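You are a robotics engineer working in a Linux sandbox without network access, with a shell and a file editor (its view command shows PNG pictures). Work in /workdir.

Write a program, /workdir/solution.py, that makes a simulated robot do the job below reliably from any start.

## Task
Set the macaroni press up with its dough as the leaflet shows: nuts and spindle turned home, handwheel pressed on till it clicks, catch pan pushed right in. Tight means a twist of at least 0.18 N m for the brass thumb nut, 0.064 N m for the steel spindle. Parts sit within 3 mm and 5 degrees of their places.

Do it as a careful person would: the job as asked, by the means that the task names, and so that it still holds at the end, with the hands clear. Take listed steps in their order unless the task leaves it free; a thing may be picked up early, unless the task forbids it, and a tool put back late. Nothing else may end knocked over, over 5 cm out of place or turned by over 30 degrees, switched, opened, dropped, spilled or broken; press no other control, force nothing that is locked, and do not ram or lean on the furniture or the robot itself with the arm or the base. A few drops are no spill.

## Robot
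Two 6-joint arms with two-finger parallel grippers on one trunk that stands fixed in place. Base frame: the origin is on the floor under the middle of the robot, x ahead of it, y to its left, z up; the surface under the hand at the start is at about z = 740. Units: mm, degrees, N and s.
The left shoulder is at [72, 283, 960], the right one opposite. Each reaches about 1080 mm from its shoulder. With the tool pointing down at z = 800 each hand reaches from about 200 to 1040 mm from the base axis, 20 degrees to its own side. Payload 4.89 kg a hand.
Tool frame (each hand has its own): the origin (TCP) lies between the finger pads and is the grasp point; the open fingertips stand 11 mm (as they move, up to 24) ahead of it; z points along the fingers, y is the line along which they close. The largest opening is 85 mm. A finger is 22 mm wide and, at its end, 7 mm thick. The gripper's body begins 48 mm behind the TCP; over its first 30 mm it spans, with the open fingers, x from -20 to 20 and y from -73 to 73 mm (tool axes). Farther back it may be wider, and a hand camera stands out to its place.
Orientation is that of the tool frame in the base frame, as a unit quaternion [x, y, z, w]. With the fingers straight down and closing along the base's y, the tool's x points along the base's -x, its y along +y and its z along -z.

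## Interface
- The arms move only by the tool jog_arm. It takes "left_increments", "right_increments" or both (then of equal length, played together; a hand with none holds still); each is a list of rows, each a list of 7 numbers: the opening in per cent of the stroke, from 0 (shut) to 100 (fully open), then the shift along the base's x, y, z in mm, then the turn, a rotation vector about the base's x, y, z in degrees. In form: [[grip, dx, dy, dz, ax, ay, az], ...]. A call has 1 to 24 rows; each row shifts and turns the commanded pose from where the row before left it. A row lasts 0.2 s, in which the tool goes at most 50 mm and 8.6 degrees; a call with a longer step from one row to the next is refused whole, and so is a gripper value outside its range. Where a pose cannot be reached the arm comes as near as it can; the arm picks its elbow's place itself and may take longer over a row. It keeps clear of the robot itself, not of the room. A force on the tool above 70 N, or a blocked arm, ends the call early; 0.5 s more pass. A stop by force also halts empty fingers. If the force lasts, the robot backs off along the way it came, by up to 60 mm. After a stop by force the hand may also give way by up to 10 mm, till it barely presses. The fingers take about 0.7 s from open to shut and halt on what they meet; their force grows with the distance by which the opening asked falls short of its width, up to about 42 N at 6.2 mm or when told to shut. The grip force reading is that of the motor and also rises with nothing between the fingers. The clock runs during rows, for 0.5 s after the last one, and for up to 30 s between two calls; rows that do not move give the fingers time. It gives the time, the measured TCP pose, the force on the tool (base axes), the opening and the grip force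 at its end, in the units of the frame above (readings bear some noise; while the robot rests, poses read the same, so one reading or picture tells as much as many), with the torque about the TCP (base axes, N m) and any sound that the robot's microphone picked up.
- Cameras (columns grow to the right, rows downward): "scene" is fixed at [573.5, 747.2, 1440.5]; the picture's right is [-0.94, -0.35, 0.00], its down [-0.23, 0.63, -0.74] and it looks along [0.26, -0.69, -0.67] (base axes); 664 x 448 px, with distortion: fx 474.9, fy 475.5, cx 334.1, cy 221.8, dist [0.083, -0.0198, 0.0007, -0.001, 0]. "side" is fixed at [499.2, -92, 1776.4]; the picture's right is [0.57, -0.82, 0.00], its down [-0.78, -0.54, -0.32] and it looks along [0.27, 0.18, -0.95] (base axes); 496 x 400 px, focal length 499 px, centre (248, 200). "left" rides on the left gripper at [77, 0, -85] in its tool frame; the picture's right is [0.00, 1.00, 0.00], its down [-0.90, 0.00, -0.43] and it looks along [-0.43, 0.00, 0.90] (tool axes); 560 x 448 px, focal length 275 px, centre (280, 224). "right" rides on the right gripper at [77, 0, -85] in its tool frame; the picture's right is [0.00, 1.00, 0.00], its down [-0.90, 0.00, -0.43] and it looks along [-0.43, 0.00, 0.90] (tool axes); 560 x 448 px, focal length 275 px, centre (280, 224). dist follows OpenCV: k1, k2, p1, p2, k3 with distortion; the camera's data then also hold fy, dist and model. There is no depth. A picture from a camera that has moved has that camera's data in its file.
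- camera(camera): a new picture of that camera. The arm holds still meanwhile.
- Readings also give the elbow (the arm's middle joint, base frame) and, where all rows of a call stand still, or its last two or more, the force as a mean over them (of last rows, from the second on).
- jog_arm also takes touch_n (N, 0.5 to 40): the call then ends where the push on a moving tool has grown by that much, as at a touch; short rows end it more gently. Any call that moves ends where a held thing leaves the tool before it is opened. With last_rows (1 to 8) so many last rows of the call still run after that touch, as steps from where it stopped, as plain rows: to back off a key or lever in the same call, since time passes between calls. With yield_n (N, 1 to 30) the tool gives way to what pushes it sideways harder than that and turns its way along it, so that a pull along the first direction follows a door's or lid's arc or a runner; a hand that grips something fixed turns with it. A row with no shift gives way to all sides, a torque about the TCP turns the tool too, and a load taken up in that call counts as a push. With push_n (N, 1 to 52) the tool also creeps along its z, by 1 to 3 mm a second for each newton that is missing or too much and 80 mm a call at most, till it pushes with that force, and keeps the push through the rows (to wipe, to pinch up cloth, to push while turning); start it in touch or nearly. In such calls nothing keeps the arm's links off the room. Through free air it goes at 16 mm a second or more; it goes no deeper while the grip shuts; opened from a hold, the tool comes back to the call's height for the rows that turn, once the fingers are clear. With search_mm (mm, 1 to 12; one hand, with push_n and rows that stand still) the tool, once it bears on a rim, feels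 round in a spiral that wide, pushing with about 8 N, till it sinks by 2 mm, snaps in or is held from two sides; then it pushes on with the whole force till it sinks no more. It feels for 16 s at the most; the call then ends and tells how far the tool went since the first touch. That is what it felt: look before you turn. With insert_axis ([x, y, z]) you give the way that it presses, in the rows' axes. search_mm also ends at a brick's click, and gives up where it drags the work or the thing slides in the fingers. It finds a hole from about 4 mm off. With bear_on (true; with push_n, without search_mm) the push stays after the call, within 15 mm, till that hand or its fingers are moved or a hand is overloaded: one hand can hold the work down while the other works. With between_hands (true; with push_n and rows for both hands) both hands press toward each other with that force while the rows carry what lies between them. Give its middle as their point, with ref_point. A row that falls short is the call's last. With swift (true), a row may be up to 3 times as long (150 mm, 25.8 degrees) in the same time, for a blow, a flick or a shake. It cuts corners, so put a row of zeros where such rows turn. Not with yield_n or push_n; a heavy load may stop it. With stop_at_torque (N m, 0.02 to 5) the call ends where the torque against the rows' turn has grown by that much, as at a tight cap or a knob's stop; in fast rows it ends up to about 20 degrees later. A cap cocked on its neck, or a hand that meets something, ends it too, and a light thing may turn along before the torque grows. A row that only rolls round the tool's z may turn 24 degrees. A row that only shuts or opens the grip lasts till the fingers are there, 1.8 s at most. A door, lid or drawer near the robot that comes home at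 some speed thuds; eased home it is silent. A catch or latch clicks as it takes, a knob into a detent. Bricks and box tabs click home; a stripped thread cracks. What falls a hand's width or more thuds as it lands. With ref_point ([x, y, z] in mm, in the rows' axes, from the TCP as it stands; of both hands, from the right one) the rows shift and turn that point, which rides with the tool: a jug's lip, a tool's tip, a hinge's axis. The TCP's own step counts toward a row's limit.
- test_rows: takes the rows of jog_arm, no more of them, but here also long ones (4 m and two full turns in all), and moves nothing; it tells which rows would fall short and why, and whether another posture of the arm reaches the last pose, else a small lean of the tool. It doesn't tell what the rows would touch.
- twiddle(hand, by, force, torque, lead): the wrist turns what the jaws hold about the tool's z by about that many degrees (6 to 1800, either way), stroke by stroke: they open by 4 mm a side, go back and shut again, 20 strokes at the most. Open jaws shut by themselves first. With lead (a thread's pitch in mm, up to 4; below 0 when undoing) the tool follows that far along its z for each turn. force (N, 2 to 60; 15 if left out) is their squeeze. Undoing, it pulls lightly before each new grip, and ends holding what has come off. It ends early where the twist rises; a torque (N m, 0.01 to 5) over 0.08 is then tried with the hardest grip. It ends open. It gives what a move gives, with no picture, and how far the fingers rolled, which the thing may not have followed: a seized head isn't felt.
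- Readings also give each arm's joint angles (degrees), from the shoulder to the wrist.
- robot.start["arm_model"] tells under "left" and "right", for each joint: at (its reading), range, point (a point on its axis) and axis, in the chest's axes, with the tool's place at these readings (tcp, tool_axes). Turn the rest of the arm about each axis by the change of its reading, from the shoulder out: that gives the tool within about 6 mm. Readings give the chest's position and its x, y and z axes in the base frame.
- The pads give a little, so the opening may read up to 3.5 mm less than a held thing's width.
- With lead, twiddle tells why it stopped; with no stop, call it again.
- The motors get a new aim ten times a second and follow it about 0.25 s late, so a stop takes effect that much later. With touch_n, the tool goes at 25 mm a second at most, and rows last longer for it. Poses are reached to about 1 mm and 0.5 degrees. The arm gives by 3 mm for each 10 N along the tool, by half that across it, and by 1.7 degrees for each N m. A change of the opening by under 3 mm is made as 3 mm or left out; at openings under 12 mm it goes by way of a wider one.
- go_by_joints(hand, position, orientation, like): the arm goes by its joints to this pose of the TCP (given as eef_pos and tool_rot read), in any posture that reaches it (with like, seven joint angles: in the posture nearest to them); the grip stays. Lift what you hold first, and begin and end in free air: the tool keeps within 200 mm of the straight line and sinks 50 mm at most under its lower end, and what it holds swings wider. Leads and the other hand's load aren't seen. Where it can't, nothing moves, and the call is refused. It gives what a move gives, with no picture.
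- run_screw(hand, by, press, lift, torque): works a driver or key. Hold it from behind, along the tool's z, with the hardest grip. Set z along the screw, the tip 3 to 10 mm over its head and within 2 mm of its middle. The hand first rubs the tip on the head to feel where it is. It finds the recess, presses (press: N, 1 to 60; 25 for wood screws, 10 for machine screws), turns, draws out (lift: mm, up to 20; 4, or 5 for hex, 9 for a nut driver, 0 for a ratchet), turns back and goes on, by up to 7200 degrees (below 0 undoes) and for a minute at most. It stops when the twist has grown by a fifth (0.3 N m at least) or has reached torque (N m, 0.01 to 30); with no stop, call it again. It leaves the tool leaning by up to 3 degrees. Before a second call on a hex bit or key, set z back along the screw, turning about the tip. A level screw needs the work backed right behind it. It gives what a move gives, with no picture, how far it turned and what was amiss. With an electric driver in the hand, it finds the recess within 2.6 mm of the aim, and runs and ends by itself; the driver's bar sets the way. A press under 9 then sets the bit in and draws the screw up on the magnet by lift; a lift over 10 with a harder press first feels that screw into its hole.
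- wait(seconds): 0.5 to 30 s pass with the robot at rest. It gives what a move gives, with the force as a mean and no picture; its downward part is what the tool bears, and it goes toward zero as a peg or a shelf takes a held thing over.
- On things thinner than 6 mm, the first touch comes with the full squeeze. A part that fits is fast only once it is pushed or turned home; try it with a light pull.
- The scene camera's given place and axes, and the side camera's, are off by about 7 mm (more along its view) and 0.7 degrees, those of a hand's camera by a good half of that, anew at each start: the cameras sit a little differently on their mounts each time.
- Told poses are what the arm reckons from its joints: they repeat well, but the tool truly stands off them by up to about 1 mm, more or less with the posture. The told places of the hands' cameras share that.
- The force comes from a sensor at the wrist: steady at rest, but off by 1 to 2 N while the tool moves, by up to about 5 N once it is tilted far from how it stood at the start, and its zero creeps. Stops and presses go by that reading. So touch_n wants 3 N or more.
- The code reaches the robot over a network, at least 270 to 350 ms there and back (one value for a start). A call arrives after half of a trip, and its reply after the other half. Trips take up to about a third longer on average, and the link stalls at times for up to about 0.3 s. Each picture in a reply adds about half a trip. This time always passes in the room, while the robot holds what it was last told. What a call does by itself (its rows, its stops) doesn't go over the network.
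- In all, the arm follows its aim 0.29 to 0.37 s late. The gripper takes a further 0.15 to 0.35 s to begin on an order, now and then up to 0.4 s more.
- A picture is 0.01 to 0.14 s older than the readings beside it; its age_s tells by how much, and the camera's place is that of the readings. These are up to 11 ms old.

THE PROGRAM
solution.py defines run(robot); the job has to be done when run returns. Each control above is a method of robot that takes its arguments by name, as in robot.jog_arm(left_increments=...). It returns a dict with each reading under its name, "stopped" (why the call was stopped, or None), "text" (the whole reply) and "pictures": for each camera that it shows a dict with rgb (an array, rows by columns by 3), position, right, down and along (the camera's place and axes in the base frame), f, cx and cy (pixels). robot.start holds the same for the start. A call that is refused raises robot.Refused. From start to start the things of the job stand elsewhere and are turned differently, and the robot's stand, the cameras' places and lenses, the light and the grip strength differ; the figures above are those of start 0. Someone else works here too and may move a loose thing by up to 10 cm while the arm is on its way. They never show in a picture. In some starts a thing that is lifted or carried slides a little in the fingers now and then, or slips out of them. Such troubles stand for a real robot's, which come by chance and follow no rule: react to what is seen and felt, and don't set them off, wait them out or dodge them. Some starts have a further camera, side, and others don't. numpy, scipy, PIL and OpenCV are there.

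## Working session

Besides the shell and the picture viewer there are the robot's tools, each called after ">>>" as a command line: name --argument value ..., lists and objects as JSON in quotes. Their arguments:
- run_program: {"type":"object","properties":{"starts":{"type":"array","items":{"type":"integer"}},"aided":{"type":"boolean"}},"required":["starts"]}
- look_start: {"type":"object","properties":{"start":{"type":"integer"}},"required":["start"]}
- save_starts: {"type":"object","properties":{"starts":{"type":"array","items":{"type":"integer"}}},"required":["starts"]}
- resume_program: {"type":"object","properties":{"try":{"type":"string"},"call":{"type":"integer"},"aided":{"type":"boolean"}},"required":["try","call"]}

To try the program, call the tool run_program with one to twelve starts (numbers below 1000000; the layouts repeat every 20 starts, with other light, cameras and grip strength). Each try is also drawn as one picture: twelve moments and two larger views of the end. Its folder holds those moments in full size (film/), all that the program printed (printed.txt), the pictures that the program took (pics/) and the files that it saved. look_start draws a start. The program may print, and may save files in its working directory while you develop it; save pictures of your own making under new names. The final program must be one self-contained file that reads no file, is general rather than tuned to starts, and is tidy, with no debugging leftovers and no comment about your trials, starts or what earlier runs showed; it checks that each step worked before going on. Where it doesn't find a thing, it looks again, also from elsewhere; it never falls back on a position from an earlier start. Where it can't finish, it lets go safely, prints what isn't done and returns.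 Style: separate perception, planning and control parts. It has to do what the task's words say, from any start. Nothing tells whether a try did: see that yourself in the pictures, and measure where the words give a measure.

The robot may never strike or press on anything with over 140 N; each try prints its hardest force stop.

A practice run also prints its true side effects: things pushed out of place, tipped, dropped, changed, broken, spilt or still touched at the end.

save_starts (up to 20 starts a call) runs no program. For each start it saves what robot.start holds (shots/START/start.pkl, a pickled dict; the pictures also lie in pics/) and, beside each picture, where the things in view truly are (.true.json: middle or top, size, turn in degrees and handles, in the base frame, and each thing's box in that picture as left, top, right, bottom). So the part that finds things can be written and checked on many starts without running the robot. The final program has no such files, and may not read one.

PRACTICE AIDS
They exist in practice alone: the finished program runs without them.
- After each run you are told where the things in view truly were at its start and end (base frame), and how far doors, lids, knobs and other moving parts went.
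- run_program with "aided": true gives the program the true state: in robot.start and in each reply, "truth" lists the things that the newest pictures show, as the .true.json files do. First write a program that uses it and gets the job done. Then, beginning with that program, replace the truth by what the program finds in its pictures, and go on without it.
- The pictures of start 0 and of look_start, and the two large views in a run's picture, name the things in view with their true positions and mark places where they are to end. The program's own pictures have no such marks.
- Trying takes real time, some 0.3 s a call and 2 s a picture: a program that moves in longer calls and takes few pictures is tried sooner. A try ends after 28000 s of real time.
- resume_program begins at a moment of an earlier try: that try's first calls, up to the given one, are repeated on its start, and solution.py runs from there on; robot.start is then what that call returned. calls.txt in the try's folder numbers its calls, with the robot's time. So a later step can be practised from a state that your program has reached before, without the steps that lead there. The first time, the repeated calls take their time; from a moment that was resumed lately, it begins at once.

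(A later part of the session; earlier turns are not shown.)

```bash
cd /workdir; cat src/a_geometry.py; cat src/b_perception.py
```

```text
"""Sets up the macaroni press as its leaflet shows.

The file has four parts: geometry (shapes of the things and of the hand), perception (model edges
fitted to the hand cameras' pictures), planning (choice of grasps that touch nothing else) and
control (arm moves and the steps of the job). Units: mm, degrees, N; poses are in the base frame.
"""
from copy import copy
from dataclasses import dataclass, field
from functools import cache, cached_property
from itertools import groupby, product

import cv2
import numpy as np
from scipy.spatial.transform import Rotation

# ======================================================================================
# Geometry
# ======================================================================================

TABLE, BOARD = 740.0, 749.0
LEVELS = np.array([TABLE, BOARD, 753.4, 806.2, 922.0])  # where a part may lie: also on the apron, deck or bridge
UP = np.array([0.0, 0.0, 1.0])


def unit(v):
    v = np.asarray(v, float)
    return v / np.maximum(np.linalg.norm(v, axis=-1, keepdims=True), 1e-9)


def turn(vector):
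    """Rotation matrix of a rotation vector in degrees."""
    return cv2.Rodrigues(np.radians(np.asarray(vector, float)))[0]


def turn_between(start, end):
    """Rotation vector, in degrees, that takes one orientation into another."""
    return Rotation.from_matrix(end @ start.T).as_rotvec(degrees=True)


def wrap(angle, period=360.0):
    return (angle + period / 2) % period - period / 2


def pointing_down(yaw=0.0, lean=0.0):
    """Tool orientation. At yaw 0 the camera is on the robot's side; lean > 0 swings the body over it."""
    return turn(UP * yaw) @ turn([0, -lean, 0]) @ np.diag([-1.0, 1.0, -1.0])


@dataclass
class Pose:
    p: np.ndarray
    R: np.ndarray = field(default_factory=lambda: np.eye(3))

    def __post_init__(self):
        self.p = np.array(self.p, float)

    def __call__(self, points):
        return np.asarray(points, float) @ self.R.T + self.p

    def __matmul__(self, other):
        return Pose(self(other.p), self.R @ other.R)

    def inverse(self):
        return Pose(-self.R.T @ self.p, self.R.T)

    def shifted(self, by):
        return Pose(self.p + by, self.R)

    @property
    def axis(self):
        return self.R[:, 2]

    @property
    def yaw(self):
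        return np.degrees(np.arctan2(self.R[1, 0], self.R[0, 0]))

    @property
    def tilt(self):
        return np.degrees(np.arccos(np.clip(self.R[2, 2], -1, 1)))


class Shape:
    """A body of boxes and round pieces along its z axis, with the edges that show in pictures."""

    def __init__(self, spacing=3.0):
        self.spacing = spacing
        self.boxes, self.rounds, self.outlines = [], [], []
        self.points, self.tangents = np.zeros((0, 3)), np.zeros((0, 3))

    def _add(self, points, tangents):
        self.points = np.vstack([self.points, points])
        self.tangents = np.vstack([self.tangents, np.broadcast_to(tangents, points.shape)])
        return self

    def _stations(self, length):
        count = max(2, int(length / self.spacing))
        return ((np.arange(count) + 0.5) / count)[:, None]

    def line(self, start, end):
        start, end = np.array(start, float), np.array(end, float)
        return self._add(start + self._stations(np.linalg.norm(end - start)) * (end - start), unit(end - start))

    def polygon(self, corners, z):
        for start, end in zip(corners, np.roll(corners, -1, axis=0)):
            self.line([*start, z], [*end, z])
        return self

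    def rectangle(self, x, y, z):
        return self.polygon([(x[0], y[0]), (x[1], y[0]), (x[1], y[1]), (x[0], y[1])], z)

    def circle(self, radius, z, at=(0, 0)):
        angle = 2 * np.pi * self._stations(max(2 * np.pi * radius, 12 * self.spacing))[:, 0]
        cos, sin, zero = np.cos(angle), np.sin(angle), 0 * angle
        return self._add(np.c_[at[0] + radius * cos, at[1] + radius * sin, zero + z], np.c_[-sin, cos, zero])

    def box(self, x, y, z):
        self.boxes.append(np.array([x, y, z], float).T)
        return self

    def round(self, radius, z, at=(0, 0), top_radius=None, rims=(1,), outline=True):
        radii = (radius, radius if top_radius is None else top_radius)
        self.rounds.append((np.array(at, float), radii, z))
        if outline:
            self.outlines.append(self.rounds[-1])
        for end in rims:
            self.circle(radii[end], z[end], at)
        return self

    def core(self, radius, z):
        """A round piece that shows no edges: what stands out beyond rounded rims."""
        return self.round(radius, z, rims=(), outline=False)

    def lowest(self, R):
        """Height of the body's lowest point over its origin, in an orientation."""
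        down = R[2]
        boxes = [np.minimum(low * down, high * down).sum() for low, high in self.boxes]
        rounds = [np.r_[at, h] @ down - r * np.hypot(*down[:2]) for at, radii, z in self.rounds for r, h in zip(radii, z)]
        return min(boxes + rounds)

    def distances(self, points):
        """Distances of points from each piece of the body, a row for a piece; below zero inside it."""
        beyond = [np.abs(points - (low + high) / 2) - (high - low) / 2 for low, high in self.boxes]
        beyond += [np.c_[np.linalg.norm(points[:, :2] - at, axis=1) - max(radii),
                         np.abs(points[:, 2] - np.mean(z)) - (z[1] - z[0]) / 2] for at, radii, z in self.rounds]
        return np.array([np.linalg.norm(np.maximum(by, 0), axis=1) + np.minimum(by.max(1), 0) for by in beyond])

    def hides(self, points, eye, margin=-0.3):
        """Which points the body hides from the eye (all in the body's frame)."""
        ray = eye - points
        ray = np.where(np.abs(ray) < 1e-9, 1e-9, ray)
        hidden = np.zeros(len(points), bool)
        for low, high in self.boxes:
            a, b = (low - margin - points) / ray, (high + margin - points) / ray
            hidden |= np.maximum(np.minimum(a, b).max(1), 0) < np.minimum(np.maximum(a, b).min(1), 1)
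        for at, radii, z in self.rounds:
            a, b = (z[0] - margin - points[:, 2]) / ray[:, 2], (z[1] + margin - points[:, 2]) / ray[:, 2]
            enter, leave = np.maximum(np.minimum(a, b), 0), np.minimum(np.maximum(a, b), 1)
            offset, flat = points[:, :2] - at, ray[:, :2]
            nearest = np.clip(-(offset * flat).sum(1) / (flat * flat).sum(1), enter, leave)
            radius = np.interp(points[:, 2] + nearest * ray[:, 2], z, radii)
            hidden |= (enter < leave) & (np.linalg.norm(offset + nearest[:, None] * flat, axis=1) < radius + margin)
        return hidden

    def edges(self, eye):
        """Points and directions of the edges that show from the eye (in the body's frame)."""
        points, tangents = [self.points], [self.tangents]
        for at, radii, z in self.outlines:
            way = eye[:2] - at
            reach = radii[0] + (radii[1] - radii[0]) * (eye[2] - z[0]) / (z[1] - z[0])
            if np.linalg.norm(way) < abs(reach) + 1:
                continue
            for spread in np.arccos(reach / np.linalg.norm(way)) * np.array([-1, 1]):
                angle = np.arctan2(way[1], way[0]) + spread
                low, high = (np.r_[at + r * np.array([np.cos(angle), np.sin(angle)]), h] for r, h in zip(radii, z))
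                points.append(low + self._stations(z[1] - z[0]) * (high - low))
                tangents.append(np.broadcast_to(unit(high - low), points[-1].shape))
        points, tangents = np.vstack(points), np.vstack(tangents)
        seen = ~self.hides(points, eye)
        return points[seen], tangents[seen]


def finger_reach(width):
    """How far the fingertips stand ahead of the TCP at an opening."""
    return np.sqrt(57.09 ** 2 - (width / 2 - 5) ** 2) - 32.54


def finger_hulls(width):
    """Corner sets, in the tool frame, of convex pieces that cover the fingers and their linkage."""
    tip, y = finger_reach(width), width / 2
    pieces = [(11.5, [(y, tip), (y + 8, tip), (y + 15, tip - 38), (y, tip - 38)]),
              (14.5, [(y - 2, tip - 37), (y + 15, tip - 37), (y + 21, tip - 56), (y - 2, tip - 50)]),
              (20.0, [(y - 2, tip - 38), (y + 12, tip - 44), (19, -90), (6, -80)]),
              (14.0, [(y + 8, tip - 44), (y + 21, tip - 52), (0.13 * width + 62, -72), (0.13 * width + 62, -95),
                      (30, -100)])]
    return [np.array([(x * half, side * across, z) for x in (-1, 1) for across, z in corners])
            for half, corners in pieces for side in (-1, 1)]


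def hand_spheres(width):
    """Rows of x, y, z and radius, in the tool frame, of balls that cover the hand."""
    tip, y, knuckle = finger_reach(width), width / 2, 0.13 * width + 48
    finger = [(x, y + 4, tip - back, 4.2) for x in (-7, 0, 7) for back in (4, 12)]
    for x in (-1, 1):
        finger += [(5 * x, y + 6, tip - 22, 6), (4 * x, y + 7.5, tip - 33, 8), (2 * x, y + 9, tip - 47, 13),
                   (6 * x, (y + 7 + knuckle) / 2, -58, 14), (6 * x, knuckle, -72, 14), (6 * x, knuckle, -88, 14)]
    finger += [(0, 20, -68, 20), (0, 18, -100, 36)]
    body = [(0, 0, -115, 40), (0, 0, -140, 42), (0, 0, -170, 48), (80, 0, -100, 22), (55, 0, -112, 18), (-43, 0, -102, 20)]
    return np.vstack([finger, np.multiply(finger, [1, -1, 1, 1]), body])


def pad_edges():
    """Edges of the fully open finger pads, in the tool frame."""
    shape = Shape(2.5)
    for y in (-1, 1):
        shape.line((11, y * 44.3, -25), (11, y * 44.3, 5)).line((11, y * 49.5, -25), (11, y * 49.5, -3))
        shape.line((11, y * 44.8, -27), (11, y * 49, -27)).line((-6, y * 42.8, 10.4), (6, y * 42.8, 10.4))
        shape.line((-10.85, y * 42.8, -25), (-10.85, y * 42.8, 5))
    return shape


POST = 64.0


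def stand_shape():
    """Origin on the table under the press's axis, x along the posts, the apron toward -y."""
    shape = Shape(4)
    for x, y, z in (((-94.4, 94.4), (-99.4, 59.5), (0, 13.4)), ((-82, 82), (-40.1, 40.1), (56, 66.2))):
        shape.box(x, y, z).rectangle(x, y, z[1])
    shape.circle(39.8, 70).circle(27.4, 70).circle(20.4, 66.3)
    for side in (-1, 1):
        shape.box(sorted((side * 50, side * 76)), (-36, 36), (14, 56))
        shape.round(7.8, (66, 168), at=(side * POST, 0)).round(3.95, (168, 194.6), at=(side * POST, 0))
    return shape


def bridge_shape():
    x, y = (-79.9, 79.9), (-14.8, 14.8)
    shape = Shape(3).box(x, y, (0, 14)).rectangle(x, y, 14.2).rectangle(x, y, 0.5).circle(6.2, 14)
    return shape.circle(4.2, 14, (POST, 0)).circle(4.2, 14, (-POST, 0))


def spindle_shape():
    corners = [turn(UP * angle)[:2, 1] * 12 for angle in range(0, 360, 60)]
    shape = Shape(1.5).core(10.5, (61.3, 75.8)).polygon(corners, 75.8).polygon(corners, 61.3)
    for corner in corners:
        shape.line([*corner, 61.3], [*corner, 75.8])
    return shape.round(5, (75.8, 86.7)).round(5, (0, 61.3), rims=())


def pan_shape():
    """Origin under the middle of the tray, the handle toward -y."""
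    shape = Shape(2.5).box((-33, 33), (-33, 33), (0, 2.5)).box((-7.8, 7.8), (-69.8, -34.7), (7.8, 17.8))
    for wall in ((-34.6, -32.5), (32.5, 34.6)):
        shape.box(wall, (-34.6, 34.6), (0, 18.6)).box((-34.6, 34.6), wall, (0, 18.6))
    for side in turned(360, 90):
        for y, z in ((34.7, 18.6), (32.4, 18.7), (28.8, 2.6)):
            shape.line(side @ [5 - y, y, z], side @ [y - 5, y, z])
    for z in (7.8, 17.8):
        shape.line([-7.8, -37, z], [-7.8, -68, z]).line([7.8, -37, z], [7.8, -68, z])
        shape.line([-6, -69.8, z], [6, -69.8, z])
    return shape


def leaflet_shape():
    """The leaning sheet, with the origin on its lower edge below the red panel and z off its face."""
    return Shape(5).box((-364, 56), (0, 328), (-60, 0)).rectangle((-40.5, 40.5), (15, 81), 0).line(
        (-150, 0, 0), (56, 0, 0))


def ring(radius, z, count=8):
    return np.array([turn(UP * 360 * i / count) @ [radius, 0, z] for i in range(count)])


def lattice(xs, ys, zs):
    return np.stack(np.meshgrid(xs, ys, zs, indexing="ij"), -1).reshape(-1, 3).astype(float)


def turned(period, step, base=np.eye(3)):
    return [turn(UP * yaw) @ base for yaw in np.arange(0, period, step)]


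def lying(R):
    return abs(R[2, 2]) < 0.6


def tipped(*angles):
    """Orientations of a round part that leans by these angles, to any side."""
    return [R for angle in angles for R in turned(360, 45 if angle < 30 else 20, turn([0, angle, 0]))]


@dataclass(frozen=True)
class Grip:
    """A place where a part can be taken."""
    middle: tuple  # of the faces that the pads bear on
    width: float
    depth: float  # by which the fingertips pass the middle
    spins: range = range(0, 360, 15)  # the yaws of the tool that fit it

    @property
    def level(self):
        """Height of an upright tool's TCP over the part's origin."""
        return self.middle[2] - self.depth + finger_reach(self.width)


@dataclass(eq=False)
class Part:
    name: str
    shape: Shape
    patches: list  # (colour, points that show it), the most telling first
    rests: list  # the orientations in which it is looked for first
    fallen: list = ()  # and those in which it may lie after a fall
    height: float = 0
    grip: Grip = None  # for putting it in
    other_grips: list = ()  # for standing it upright first
    reversible: bool = False

    @property
    def on_side(self):
        """The orientation in which it lies on level ground with its top toward x."""
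        return turn([0, 85.7, 0]) @ turn(UP * 30) if self is SPINDLE else turn([0, 90, 0])

    def patches_in(self, R):
        """A lying spindle mirrors what is around it, so that only its ribs tell."""
        return RIBS if self is SPINDLE and lying(R) else self.patches


UPRIGHT = [np.eye(3)]
UPSIDE_DOWN = turn([180, 0, 0])
PADS = pad_edges()
SIDE_WALL = Shape().box((0, 1500), (-900, -635), (0, 2000))  # from the stand's y
RIBS = [("ribs", lattice([0], [0], np.arange(3, 60, 5)))]
HOLDER = Part("holder", Shape(2).round(17, (0, 30)).circle(6.3, 30), [("shade", ring(2, 28, 4)), ("wood", ring(12, 30))], UPRIGHT)
STAND = Part("stand", stand_shape(),
             [("red", lattice([-85, -30, 30, 85], [-90, -60, 52], [13])), ("red", lattice([-45, 45], [-30, 30], [66]))],
             turned(360, 6))
LEAFLET = Part("leaflet", leaflet_shape(),
               [("red", lattice([-33, -15, 15, 33], [22, 35, 74], [0])), ("plain", lattice([-48, 48], [8, 48, 72], [0]))],
               turned(360, 8, turn([55, 0, 0])))
DIE = Part("die", Shape(2).round(26.2, (0.2, 15.1), rims=(0, 1)).core(24, (0, 16)), [("brass", ring(21, 8))],
           UPRIGHT + tipped(20), tipped(45, 70, 90), 16,
           Grip((0, 0, 8), 53, 2), [Grip((0, 0, 8), 53, 7), Grip((0, 0, -1.5), 53, 11)])
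BARREL = Part("barrel", Shape(2).round(29.7, (1, 75.3), rims=(0, 1)).circle(26.8, 75.3), [("shade", ring(17, 75))],
              UPRIGHT + tipped(10), tipped(90), 75, Grip((0, 0, 60), 60, 10), [Grip((0, 0, 37), 60, 10)], reversible=True)
DOUGH = Part("dough", Shape(2).round(23.1, (2, 27.5), top_radius=24, rims=(0,))
< truncated lines 345-542 >
...angents = shape.edges(pose.inverse()(view.eye.p))
    points, tangents = pose(points), tangents @ pose.R.T
    pixels = view.project(points)
    seen = (view.shows(pixels) | (shape is PADS)) & view.uncovered(points, covers)
    along = unit(view.project(points + 0.5 * tangents) - pixels)
    return points[seen], pixels[seen], np.c_[-along[:, 1], along[:, 0]][seen]


def nearest_edges(view, pixels, normals, reach):
    """Looks along each normal for the picture's edge; gives its offset in pixels and how clear it is."""
    if not len(pixels):
        return np.zeros(0), np.zeros(0)
    steps = np.arange(-np.ceil(reach) - 2, np.ceil(reach) + 2.1, 0.5)
    line = pixels[:, None] + steps[None, :, None] * normals[:, None]
    aside = np.c_[normals[:, 1], -normals[:, 0]][:, None]
    profile = sum(view.sample(line + shift * aside) for shift in (-1, 0, 1)) / 3
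    slope = np.linalg.norm(profile[:, 2:] - profile[:, :-2], axis=2)
    before, here, after, steps = slope[:, :-2], slope[:, 1:-1], slope[:, 2:], steps[2:-2]
    merit = np.sqrt(here) * np.exp(-(steps / reach) ** 2) * (here >= before) * (here > after)
    rows, best = np.arange(len(pixels)), merit.argmax(1)
    before, here, after = before[rows, best], here[rows, best], after[rows, best]
    offset = steps[best] + 0.25 * (before - after) / np.minimum(before - 2 * here + after, -1e-6)
    clear = np.where(merit[rows, best] > 0, here ** 2 / (here ** 2 + 8.0 ** 2), 0)
    return np.where(clear > 0, offset, 0), clear


def edge_equations(view, shape, pose, reach, covers=()):
    """One row an edge point: how it moves with the pose (6), with the mount (6), its offset and its clarity."""
    points, pixels, normals = expected_edges(view, shape, pose, covers)
    eye = view.eye
    ahead = eye.inverse()(points)
    pull = np.c_[normals, -(normals * ahead[:, :2]).sum(1) / ahead[:, 2]] * view.f / ahead[:, 2:] @ eye.R.T
    by_pose = np.c_[pull, np.cross(points - pose.p, pull)] * (shape is not PADS)
    by_mount = -np.c_[pull @ view.tool.R, np.cross(points - eye.p, pull) @ view.tool.R]
    return np.column_stack([by_pose, by_mount, *nearest_edges(view, pixels, normals, reach)])


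def robust_step(equations, reach, strayed, slack):
    """Least-squares step that ignores stray edges and is drawn back to the first guess."""
    jacobian, offset, clear = equations[:, :len(slack)], equations[:, -2], equations[:, -1]
    stiffness, step = 1 / slack ** 2, np.zeros(len(slack))
    for scale in (0.6 * reach, 0.4 * reach, 0.3 * reach):
        weight = clear / (1 + ((offset - jacobian @ step) / scale) ** 2) / max(1, reach / 2) ** 2
        step = np.linalg.solve(jacobian.T * weight @ jacobian + np.diag(stiffness),
                               jacobian.T @ (weight * offset) - stiffness * strayed)
    return step


def six(shift, degrees):
    return np.r_[np.broadcast_to(shift, 3), np.radians(np.broadcast_to(degrees, 3))]


def gap(start, end):
    return six(end.p - start.p, turn_between(start.R, end.R))


def stepped(pose, step):
    return Pose(pose.p + step[:3], turn(np.degrees(step[3:])) @ pose.R)


def fit(views, shape, guess, slack, reaches=(6, 4, 3, 2, 2, 1.5, 1.5), covers=()):
    """Moves a shape until its edges lie on those of the pictures; gives the pose and the share of edges found."""
    pose, support = guess, 0.0
    for reach in reaches:
        equations = np.vstack([edge_equations(view, shape, pose, reach, covers) for view in views])
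        if len(equations) < 8:
            return guess, 0.0
        support = np.mean(equations[:, -1] * np.exp(-equations[:, -2] ** 2 / 2))
        pose = stepped(pose, robust_step(equations, reach, gap(guess, pose), slack))
    return pose, support


def calibrate(camera, views, guess, covers=()):
    """Fits the camera's mount and the stand's pose to views of the stand taken with open fingers."""
    pose, slack = guess, np.r_[six([10, 10, 0.3], [0.02, 0.02, 5]), six(2, 0.15)]
    for i, reach in enumerate((12, 10, 8, 6, 4, 3, 2, 4, 3, 2, 1.5, 1.5)):
        equations = [edge_equations(view, STAND.shape, pose, reach, covers) for view in views]
        if i > 6:
            equations += [edge_equations(view, PADS, view.tool, reach) for view in views]
        step = robust_step(np.vstack(equations), reach,
                           np.r_[gap(guess, pose), gap(NOMINAL_MOUNT, camera.mount)], slack)
        pose, camera.mount = stepped(pose, step[:6]), stepped(camera.mount, step[6:])
    return fit(views, STAND.shape, pose, slack[:6], (1.5,), covers)


@dataclass(eq=False)
class Sighting:
    part: Part
    pose: Pose
    score: float

    @property
    def middle(self):
        return self.pose([0, 0, self.part.height / 2])


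def seen_mean(views, points, value):
    """Mean of value(view, pixels) over the points of each row and the views that show them."""
    total = count = 0
    for view in views:
        pixels = view.project(points)
        seen = view.shows(pixels)
        total, count = total + (value(view, pixels) * seen).sum(1), count + seen.sum(1)
    return total / np.maximum(count, 0.8 * points.shape[1])


def has_colour(views, points, name):
    return seen_mean(views, points, lambda view, pixels: view.sample(pixels, view.colour(name)))


def colour_match(views, part, origins, R):
    return np.min([has_colour(views, origins[:, None] + points @ R.T, name) for name, points in part.patches_in(R)], axis=0)


def edge_match(views, part, origins, R, count):
    """Rough agreement of the part's upper edges with the pictures, for many places at once."""
    points, tangents = part.shape.edges(R[2] * 1e4 + 1)
    chosen = np.linspace(0, len(points) - 1, count).astype(int)
    points, tangents = origins[:, None] + points[chosen] @ R.T, tangents[chosen] @ R.T

    def agreement(view, pixels):
        du, dv = unit(view.project(points + tangents) - pixels).transpose(2, 0, 1)
        grain = view.sample(pixels, view.grain)
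        return grain[..., 0] * (dv * dv - du * du) - grain[..., 1] * 2 * du * dv

    return seen_mean(views, points, agreement)


def likely_poses(views, part, cells, rests, count):
    """The best poses of a part that rests with its most telling patch over one of the cells."""
    @cache
    def hinted(name, height):
        above = cells[:, None] + UP * height
        return cells[np.max([view.sample(view.project(above), view.hint(name))[:, 0] for view in views], 0) > 0.5]

    found, on_holder = [], [(R, 24) for R in rests if part is SPINDLE and abs(R[2, 2]) < 0.15]
    for R, raised in [(R, 0) for R in rests] + on_holder:
        name, patch = part.patches_in(R)[0]
        anchor = R @ patch.mean(0)
        lift = 0 if part is LEAFLET else raised - part.shape.lowest(R)
        origins = hinted(name, round(lift + anchor[2])) + [-anchor[0], -anchor[1], lift]
        if not len(origins):
            continue
        colour = np.sqrt(colour_match(views, part, origins, R))
        best = np.flatnonzero(colour > 0.55)
        for samples, keep in ((11, 400), (40, 40)):
            score = colour[best] * edge_match(views, part, origins[best], R, samples) if len(best) else np.zeros(0)
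            best, score = best[np.argsort(-score)[:keep]], np.sort(score)[::-1]
        found += [Sighting(part, Pose(origin, R), value) for origin, value in zip(origins[best], score)]
    kept = []
    for sighting in sorted(found, key=lambda s: -s.score):
        rivals = [other for other in kept if np.linalg.norm(other.middle - sighting.middle) < 20]
        if len(rivals) < 3 and not any(np.allclose(other.pose.R, sighting.pose.R) for other in rivals):
            kept.append(sighting)
            if len(kept) == count:
                break
    return [sighting.pose for sighting in kept]


def rhythm(view, pose):
    """Share of the changes in brightness along a spindle's shank that keep time with its thread."""
    heights = np.arange(3, 59, 0.8)
    lines = pose(lattice([-3, 0, 3], [-3, 0, 3], heights)).reshape(9, -1, 3)
    changes = np.diff(view.sample(view.project(lines)).mean(2))
    waves = np.exp(2j * np.pi * np.outer(heights[1:], [0.96, 1, 1.04]) / SPINDLE_THREAD.pitch)
    return 2 * (np.abs(changes @ waves) ** 2).sum(0).max() / ((changes ** 2 + 1).sum() * changes.shape[1])


def refine(views, part, guess, slack, reaches=(5, 4, 3, 2, 2, 1.5, 1.5)):
    pose, support = fit(views, part.shape, guess, slack, reaches)
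    if part.patches_in(pose.R) is RIBS:
        support *= min(1, 0.5 + 1.5 * max(rhythm(view, pose) for view in views))
    return Sighting(part, pose, support * np.sqrt(colour_match(views, part, pose.p[None], pose.R)[0]))


def search(views, part, cells, rests=None, count=6, earlier=()):
    """Sightings of a part over the cells or where it was seen earlier, one for each place, the best first."""
    slack = six([6, 6, 0.3], [0.02, 0.02, 5]) if part in (STAND, LEAFLET) else six(4, 8)
    guesses = likely_poses(views, part, cells, rests or part.rests, count) + [seen.pose for seen in earlier]
    kept = []
    for sighting in sorted((refine(views, part, guess, slack) for guess in guesses), key=lambda s: -s.score):
        if all(np.linalg.norm(other.middle - sighting.middle) > 20 for other in kept):
            kept.append(sighting)
    return kept


def levelled(R):
    """The nearest orientation with the axis straight up or down."""
    axis = R[:, 2] * np.sign(R[2, 2])
    return turn(unit(np.cross(axis, UP)) * np.degrees(np.arccos(min(axis[2], 1)))) @ R


def best_of(sightings):
    return max(sightings, key=lambda seen: seen.score, default=None)


def borne(seen):
    """A sighting, marked down as far as it floats over or sinks into what could bear the part."""
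    levels = np.r_[LEVELS, [BOARD + 17, BOARD + 24] * (seen.part is SPINDLE)]
    astray = np.abs(levels - seen.pose.p[2] - seen.part.shape.lowest(seen.pose.R)).min()
    return Sighting(seen.part, seen.pose, seen.score * np.exp(-max(0, astray / 10 - 0.2) ** 2))


def examine(views, rough):
    """Settles from close views how a part rests: flat on the table or a board, or else leaning."""
    part, R = rough.part, rough.pose.R
    flat = turn(UP * np.degrees(np.arctan2(R[1, 2], R[0, 2]))) @ part.on_side if lying(R) else levelled(R)
    top = np.r_[rough.pose([0, 0, 0.8 * part.height])[:2], 0]

    def resting(R, ground):
        return Pose(top - R[:, 2] * [1, 1, 0] * 0.8 * part.height + UP * (ground - part.shape.lowest(R)), R)

    level = best_of(refine(views, part, resting(flat, z), six([4, 4, 0.2], [0.01, 0.01, 8])) for z in (BOARD, TABLE))
    guesses = [rough.pose] + [resting(turn(axes[:, 1] * 11) @ flat, TABLE) for axes in turned(360, 90, flat)]
    leaning = best_of(borne(refine(views, part, guess, six(4, 8))) for guess in guesses)
    return leaning if leaning.score > level.score + 0.07 else level


def evidence(views, seen):
    """Edges found less edges missed: unlike the score, it favours a pose that explains more of the picture."""
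    return (seen.score - 0.35) * sum(len(expected_edges(view, seen.part.shape, seen.pose)[0]) for view in views)


def recognise(views, part, areas, admits):
    """The best sighting of a part in close views, whichever way up, from the first area with a sure one on."""
    found, best = [], None
    for cells in areas:
        found += [examine(views, rough) for _, rests in groupby([*part.rests, *part.fallen], lambda R: round(R[2, 2], 2))
                  for rough in search(views, part, cells, list(rests), 4)[:1] if rough.score > 0.8 * SEEN]
        best = max(filter(admits, found), default=None,
                   key=lambda seen: evidence(views, seen) * (1.1 if seen.pose.tilt < 60 else 1))
        if best and best.score > SURE:
            break
    return best


def held_pose(view, part, expected, pivot, squeeze):
    """A held part's pose in the tool frame, squeezed as it is: it may have slid between the pads or swung."""
    view = copy(view)
    view.tool = Pose(np.zeros(3), np.diag([1, squeeze, 1]))
    if len(expected_edges(view, part.shape, expected)[0]) < 0.3 * len(part.shape.edges(expected.inverse()(view.eye.p))[0]):
        return expected, 0.0

    def best_fit(moves, slack, reaches):
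        guesses = [Pose(pivot + UP * slide, turn([0, swing, 0])) @ expected.shifted(-pivot) for slide, swing in moves]
        return max((fit([view], part.shape, guess, slack, reaches) for guess in guesses), key=lambda fitted: fitted[1])

    unmoved = expected, best_fit([(0, 0)], six([0.4, 0.3, 0.4], 0.3), (2, 1.5, 1.5))[1]
    slid = best_fit([(2, 0), (6, 0), (10, 0)], six([0.4, 0.3, 3], 0.3), (4, 3, 2, 1.5, 1.5))
    swung = best_fit([(0, 0), (5, 0), (0, -9), (0, 9)], six([2, 0.3, 3], [0.3, 4, 0.3]), (7, 5, 3, 2, 1.5, 1.5))
    return max(((0, unmoved), (0.1, slid), (0.22, swung)), key=lambda case: case[1][1] - case[0])[1]


def on_press(views, part, guesses, slack, covers):
    """The best sighting near one of the guesses of a part that the press may largely hide; None if there is none."""
    name, patch = part.patches[0]
    found = []
    for guess in guesses:
        pose, support = fit(views, part.shape, guess, slack, (4, 3, 2, 1.5, 1.5), covers)
        patches = [(view, pose(patch)[view.uncovered(pose(patch), covers)]) for view in views]
        colour = max((has_colour([view], points[None], name)[0] for view, points in patches if len(points)), default=0)
        found.append(Sighting(part, pose, support * (1 if part is BARREL else np.sqrt(colour))))
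    return best_of(seen for seen in found if seen.score > SEEN)


def height_over_seat(view, seat, stand, covers):
    """How high a part stands over its seat; infinite if it is not in line with it."""
    home = stand @ seat.pose
    if seat.part is DOUGH:
        return 0 if has_colour([view], home(ring(10, DOUGH.height))[None], "shaded_dough")[0] > 0.6 else np.inf
    guesses = [home @ Pose(UP * height, R) for height in np.arange(0, seat.mouth + 3, 4)
               for R in (SPINDLE.rests if seat.part is SPINDLE else UPRIGHT)]
    seen = on_press([view], seat.part, guesses, six([1, 1, 3], [3, 3, 6]), covers)
    if seen and np.linalg.norm((seen.pose.p - home.p)[:2]) < 4:
        return seen.pose.p[2] - home.p[2]
    return np.inf


def dough_offset(view, home):
    """How far, and to which side, the dough in the barrel stands off its place."""
    top = Shape(1).circle(23.1, 52.6)
    fits = [fit([view], top, home.shifted(by), six([2, 2, 0.3], 0.05), (2, 2, 1.5, 1.5))
            for by in lattice([-2, 0, 2], [-2, 0, 2], [0])]
    return (max(fits, key=lambda fitted: fitted[1])[0].p - home.p) * [1, 1, 0]


def pan_between_rails(views, stand, covers):
    """The pan's pose in the stand's frame; None if it does not lie in its track."""
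    guesses = [stand @ PAN_HOME.pose.shifted([0, -way, 0]) for way in range(0, 72, 6)]
    seen = on_press(views, PAN, guesses, six([2, 4, 1], [1, 1, 3]), covers)
    pose = seen and stand.inverse() @ seen.pose
    return pose if seen and abs(pose.p[0]) < 4 and abs(pose.yaw) < 7 and pose.tilt < 6 else None
```

```bash
cd /workdir; sed -n 318,378p src/d_control.py; echo ------; sed -n 340,420p src/a_geometry.py
```

```text
            found = recognise(views, part, areas, scene.admits)
            if not found or (np.linalg.norm(found.middle - seen.middle) < 30 and (found.score < SURE or found.pose.tilt > 2)):
                scene.note(found or seen)
                views += self.views_round(arm, aim, 130, 40)
                scene.forget(found or seen)
                found = recognise(views, part, areas, scene.admits)
            if found:
                scene.note(found)
                if np.linalg.norm(found.middle - seen.middle) < 30:
                    return views, found
            scene.mirages.append(seen)
            if not found:
                break
            seen = found
        raise Setback("it is not where it was")

    def find_holder(self, arm):
        """Looks, past the held spindle, for the block in which it stands."""
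        scene = self.scene
        middle = (scene.holder or arm.pose).p
        for reach, aside in ((50, 55), (250, -80)):
            views = self.views_round(arm, [middle[0], middle[1] + aside, 900 + reach / 3], 40)
            found = recognise(views, HOLDER, [scene.cells_round(middle, reach)], scene.admits)
            if found and found.pose.tilt < 15:
                scene.holder = found.pose
                return
        raise Setback("its holder is not to be seen")

    # ---- taking and putting down

    def fetch(self, seat):
        """Gets a part into the hand that is to put it in, by way of the table if need be; gives that arm."""
        for _ in range(7):
            seen = self.locate(seat.part)
            fitter = self.fitter(seat)
            arm = self.use(self.fetcher(seen, fitter))
            if self.take(arm, seen) and arm is fitter:
                self.fitters[seat], arm.sounds = arm, ""
                return arm
            self.put_down(arm, fitter)
        raise Setback("it cannot be stood upright")

    def take(self, arm, seen):
        """Picks a part up; tells whether it is held fit for putting in."""
        scene, part = self.scene, seen.part
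        views, seen = self.look_closely(arm, seen)
        cost, grasp = plan_pan_grasp(scene, arm.chain, seen) if part is PAN and seen.pose.tilt < 45 else (np.inf, None)
        by_handle = cost < 12 and scene.visit_cost(arm.chain, grasp.tool, grasp.hand, seen) < 2
        if not by_handle:
            cost, grasp = plan_grasp(scene, arm.chain, seen)
        if cost > 12:
            raise Setback("there is no room to take it")
        scene.misses.append(grasp.tool)
        arm.opening = grasp.opening
        arm.travel(grasp.tool.shifted(-grasp.tool.axis * STANDOFF))
        views.append(arm.look())
        if fit(views[-1:], part.shape, seen.pose, six(1.5, 2), (4, 3, 2, 1.5))[1] < 0.35:
            raise Setback("it was moved")
        grasp.tool = grasp.tool.shifted(refine(views, part, seen.pose, six([1, 1, 0.3], 0.1), (3, 2, 1.5)).middle - seen.middle)
        if arm.creep(grasp.tool, 4) > 3.5:
            raise Setback("the fingers met something")
------
           UPRIGHT + tipped(20), tipped(45, 70, 90), 16,
           Grip((0, 0, 8), 53, 2), [Grip((0, 0, 8), 53, 7), Grip((0, 0, -1.5), 53, 11)])
BARREL = Part("barrel", Shape(2).round(29.7, (1, 75.3), rims=(0, 1)).circle(26.8, 75.3), [("shade", ring(17, 75))],
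              UPRIGHT + tipped(10), tipped(90), 75, Grip((0, 0, 60), 60, 10), [Grip((0, 0, 37), 60, 10)], reversible=True)
DOUGH = Part("dough", Shape(2).round(23.1, (2, 27.5), top_radius=24, rims=(0,))
             .round(24, (27.5, 52.6), top_radius=23.1).core(17, (0, 55)),
             [("dough", np.r_[ring(16, 9, 5), ring(16, 46, 5)])], UPRIGHT + tipped(15) + turned(180, 15, turn([90, 0, 0])),
             [], 55, Grip((0, 0, 41), 47, 8), [Grip((0, 0, 27.5), 48, 8)], reversible=True)
PLUNGER = Part("plunger", Shape(2).round(25.9, (2, 17), rims=(0, 1)).round(11.7, (17, 28.4)).core(21, (0, 17)),
               [("white", np.r_[ring(20, 14), ring(6, 26, 3)])],
               UPRIGHT + tipped(20), tipped(45, 90, 120, 142) + [UPSIDE_DOWN], 29,
               Grip((0, 0, 23), 24, 4.5), [Grip((0, 0, 9.5), 52, 7)])
BRIDGE = Part("bridge", bridge_shape(), [("red", lattice([-74, -45, -20, 20, 45, 74], [-7, 7], [11]))],
              turned(180, 5), [], 14, Grip((0, 0, 7), 30, 4, range(0, 360, 180)))
NUT = Part("nut", Shape(1.5).round(13.6, (6, 16), rims=(0, 1)).round(8, (0, 6), rims=(0,)).circle(3.8, 16).circle(3.8, 0),
           [("brass", ring(9.5, 11))], UPRIGHT + tipped(25, 50), tipped(90, 155) + [UPSIDE_DOWN], 16,
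           Grip((0, 0, 11), 28, 7), [Grip((0, 0, -1.5), 28, 11)])
SPINDLE = Part("spindle", spindle_shape(), [("steel", np.r_[ring(7, 72, 6), [[0, 0, 84]]])],
               turned(60, 15), [R @ turn(UP * 30) for tilt in (60, 72, 85, 97, 110, 122) for R in turned(360, 8, turn([0, tilt, 0]))], 87,
               Grip((0, 0, 68), 21, 9, range(30, 360, 60)),
               [Grip((0, 0, z), width, 4, range(0, 360, 60)) for z, width in ((65, 23), (46, 11), (26, 11))])
HANDWHEEL = Part("handwheel", Shape(2).round(27.6, (17.5, 23.6), rims=(0, 1)).core(22, (20, 26))
                 .round(12, (0, 17.5), rims=(0,)).circle(5, 0),
                 [("black", np.r_[ring(21, 21), ring(8, 21, 3)])],
                 UPRIGHT + tipped(25, 45), tipped(90, 135, 158) + [UPSIDE_DOWN], 26,
                 Grip((0, 0, 20.5), 56, 9.5), [Grip((0, 0, 2), 24, 8)])
PAN = Part("pan", pan_shape(),
           [("black", lattice([-3, 3], [-44, -53, -62], [13])), ("steel", lattice([-18, 0, 18], [-18, 0, 18], [8]))],
           turned(360, 8), turned(360, 8, UPSIDE_DOWN), 20,
           Grip((0, -55, 13), 16, 6, range(90, 360, 180)),
           [Grip((0, -55, 1), 16, 11, range(90, 360, 180)), Grip((0, 0, 12), 69, 7, range(0, 360, 90))])


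@dataclass(frozen=True)
class Thread:
    pitch: float
    torque: float  # N m, to which it is tightened
    snug: float  # N m, from which it is turned in small steps
    step: float  # degrees


@dataclass(eq=False)
class Seat:
    """A part's place in the stand's frame, with two heights over it."""
    part: Part
    pose: Pose
    mouth: float = 0  # where the part would meet a rim if it were out of line
    rest: float = 0  # to where it is lowered
    thread: Thread = None

    @property
    def fast(self):
        """Whether the part is screwed or clicked on, so that it is felt or heard to be home."""
        return self.thread is not None or self.part is HANDWHEEL

    @property
    def hover(self):
        """How far over its rest the part is lined up."""
        return self.mouth - self.rest + 10

    @property
    def leeway(self):
        """How far over its rest a part may stop that has gone in."""
        return max(2.5, 1.5 + (self.mouth - self.rest) / 3)


NUT_THREAD, SPINDLE_THREAD = Thread(1.25, 0.26, 0.12, 3), Thread(4, 0.11, 0.07, 1.5)
BARREL_SEAT, DOUGH_SEAT = Seat(BARREL, Pose([0, 0, 70]), 12), Seat(DOUGH, Pose([0, 0, 82]), 63, 34)
SEATS = [  # in the leaflet's order
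    Seat(DIE, Pose([0, 0, 66]), 4),
    BARREL_SEAT,
    DOUGH_SEAT,
    Seat(PLUNGER, Pose([0, 0, 137]), 8),
    Seat(BRIDGE, Pose([0, 0, 168]), 27),
    Seat(NUT, Pose([POST, 0, 182]), 13, 7, NUT_THREAD),
    Seat(NUT, Pose([-POST, 0, 182]), 13, 7, NUT_THREAD),
    Seat(SPINDLE, Pose([0, 0, 166.5]), 15.5, 13.5, SPINDLE_THREAD),
    Seat(HANDWHEEL, Pose([0, 0, 242]), 11, 2)]
PAN_HOME = Seat(PAN, Pose([0, 0, 14]))
```

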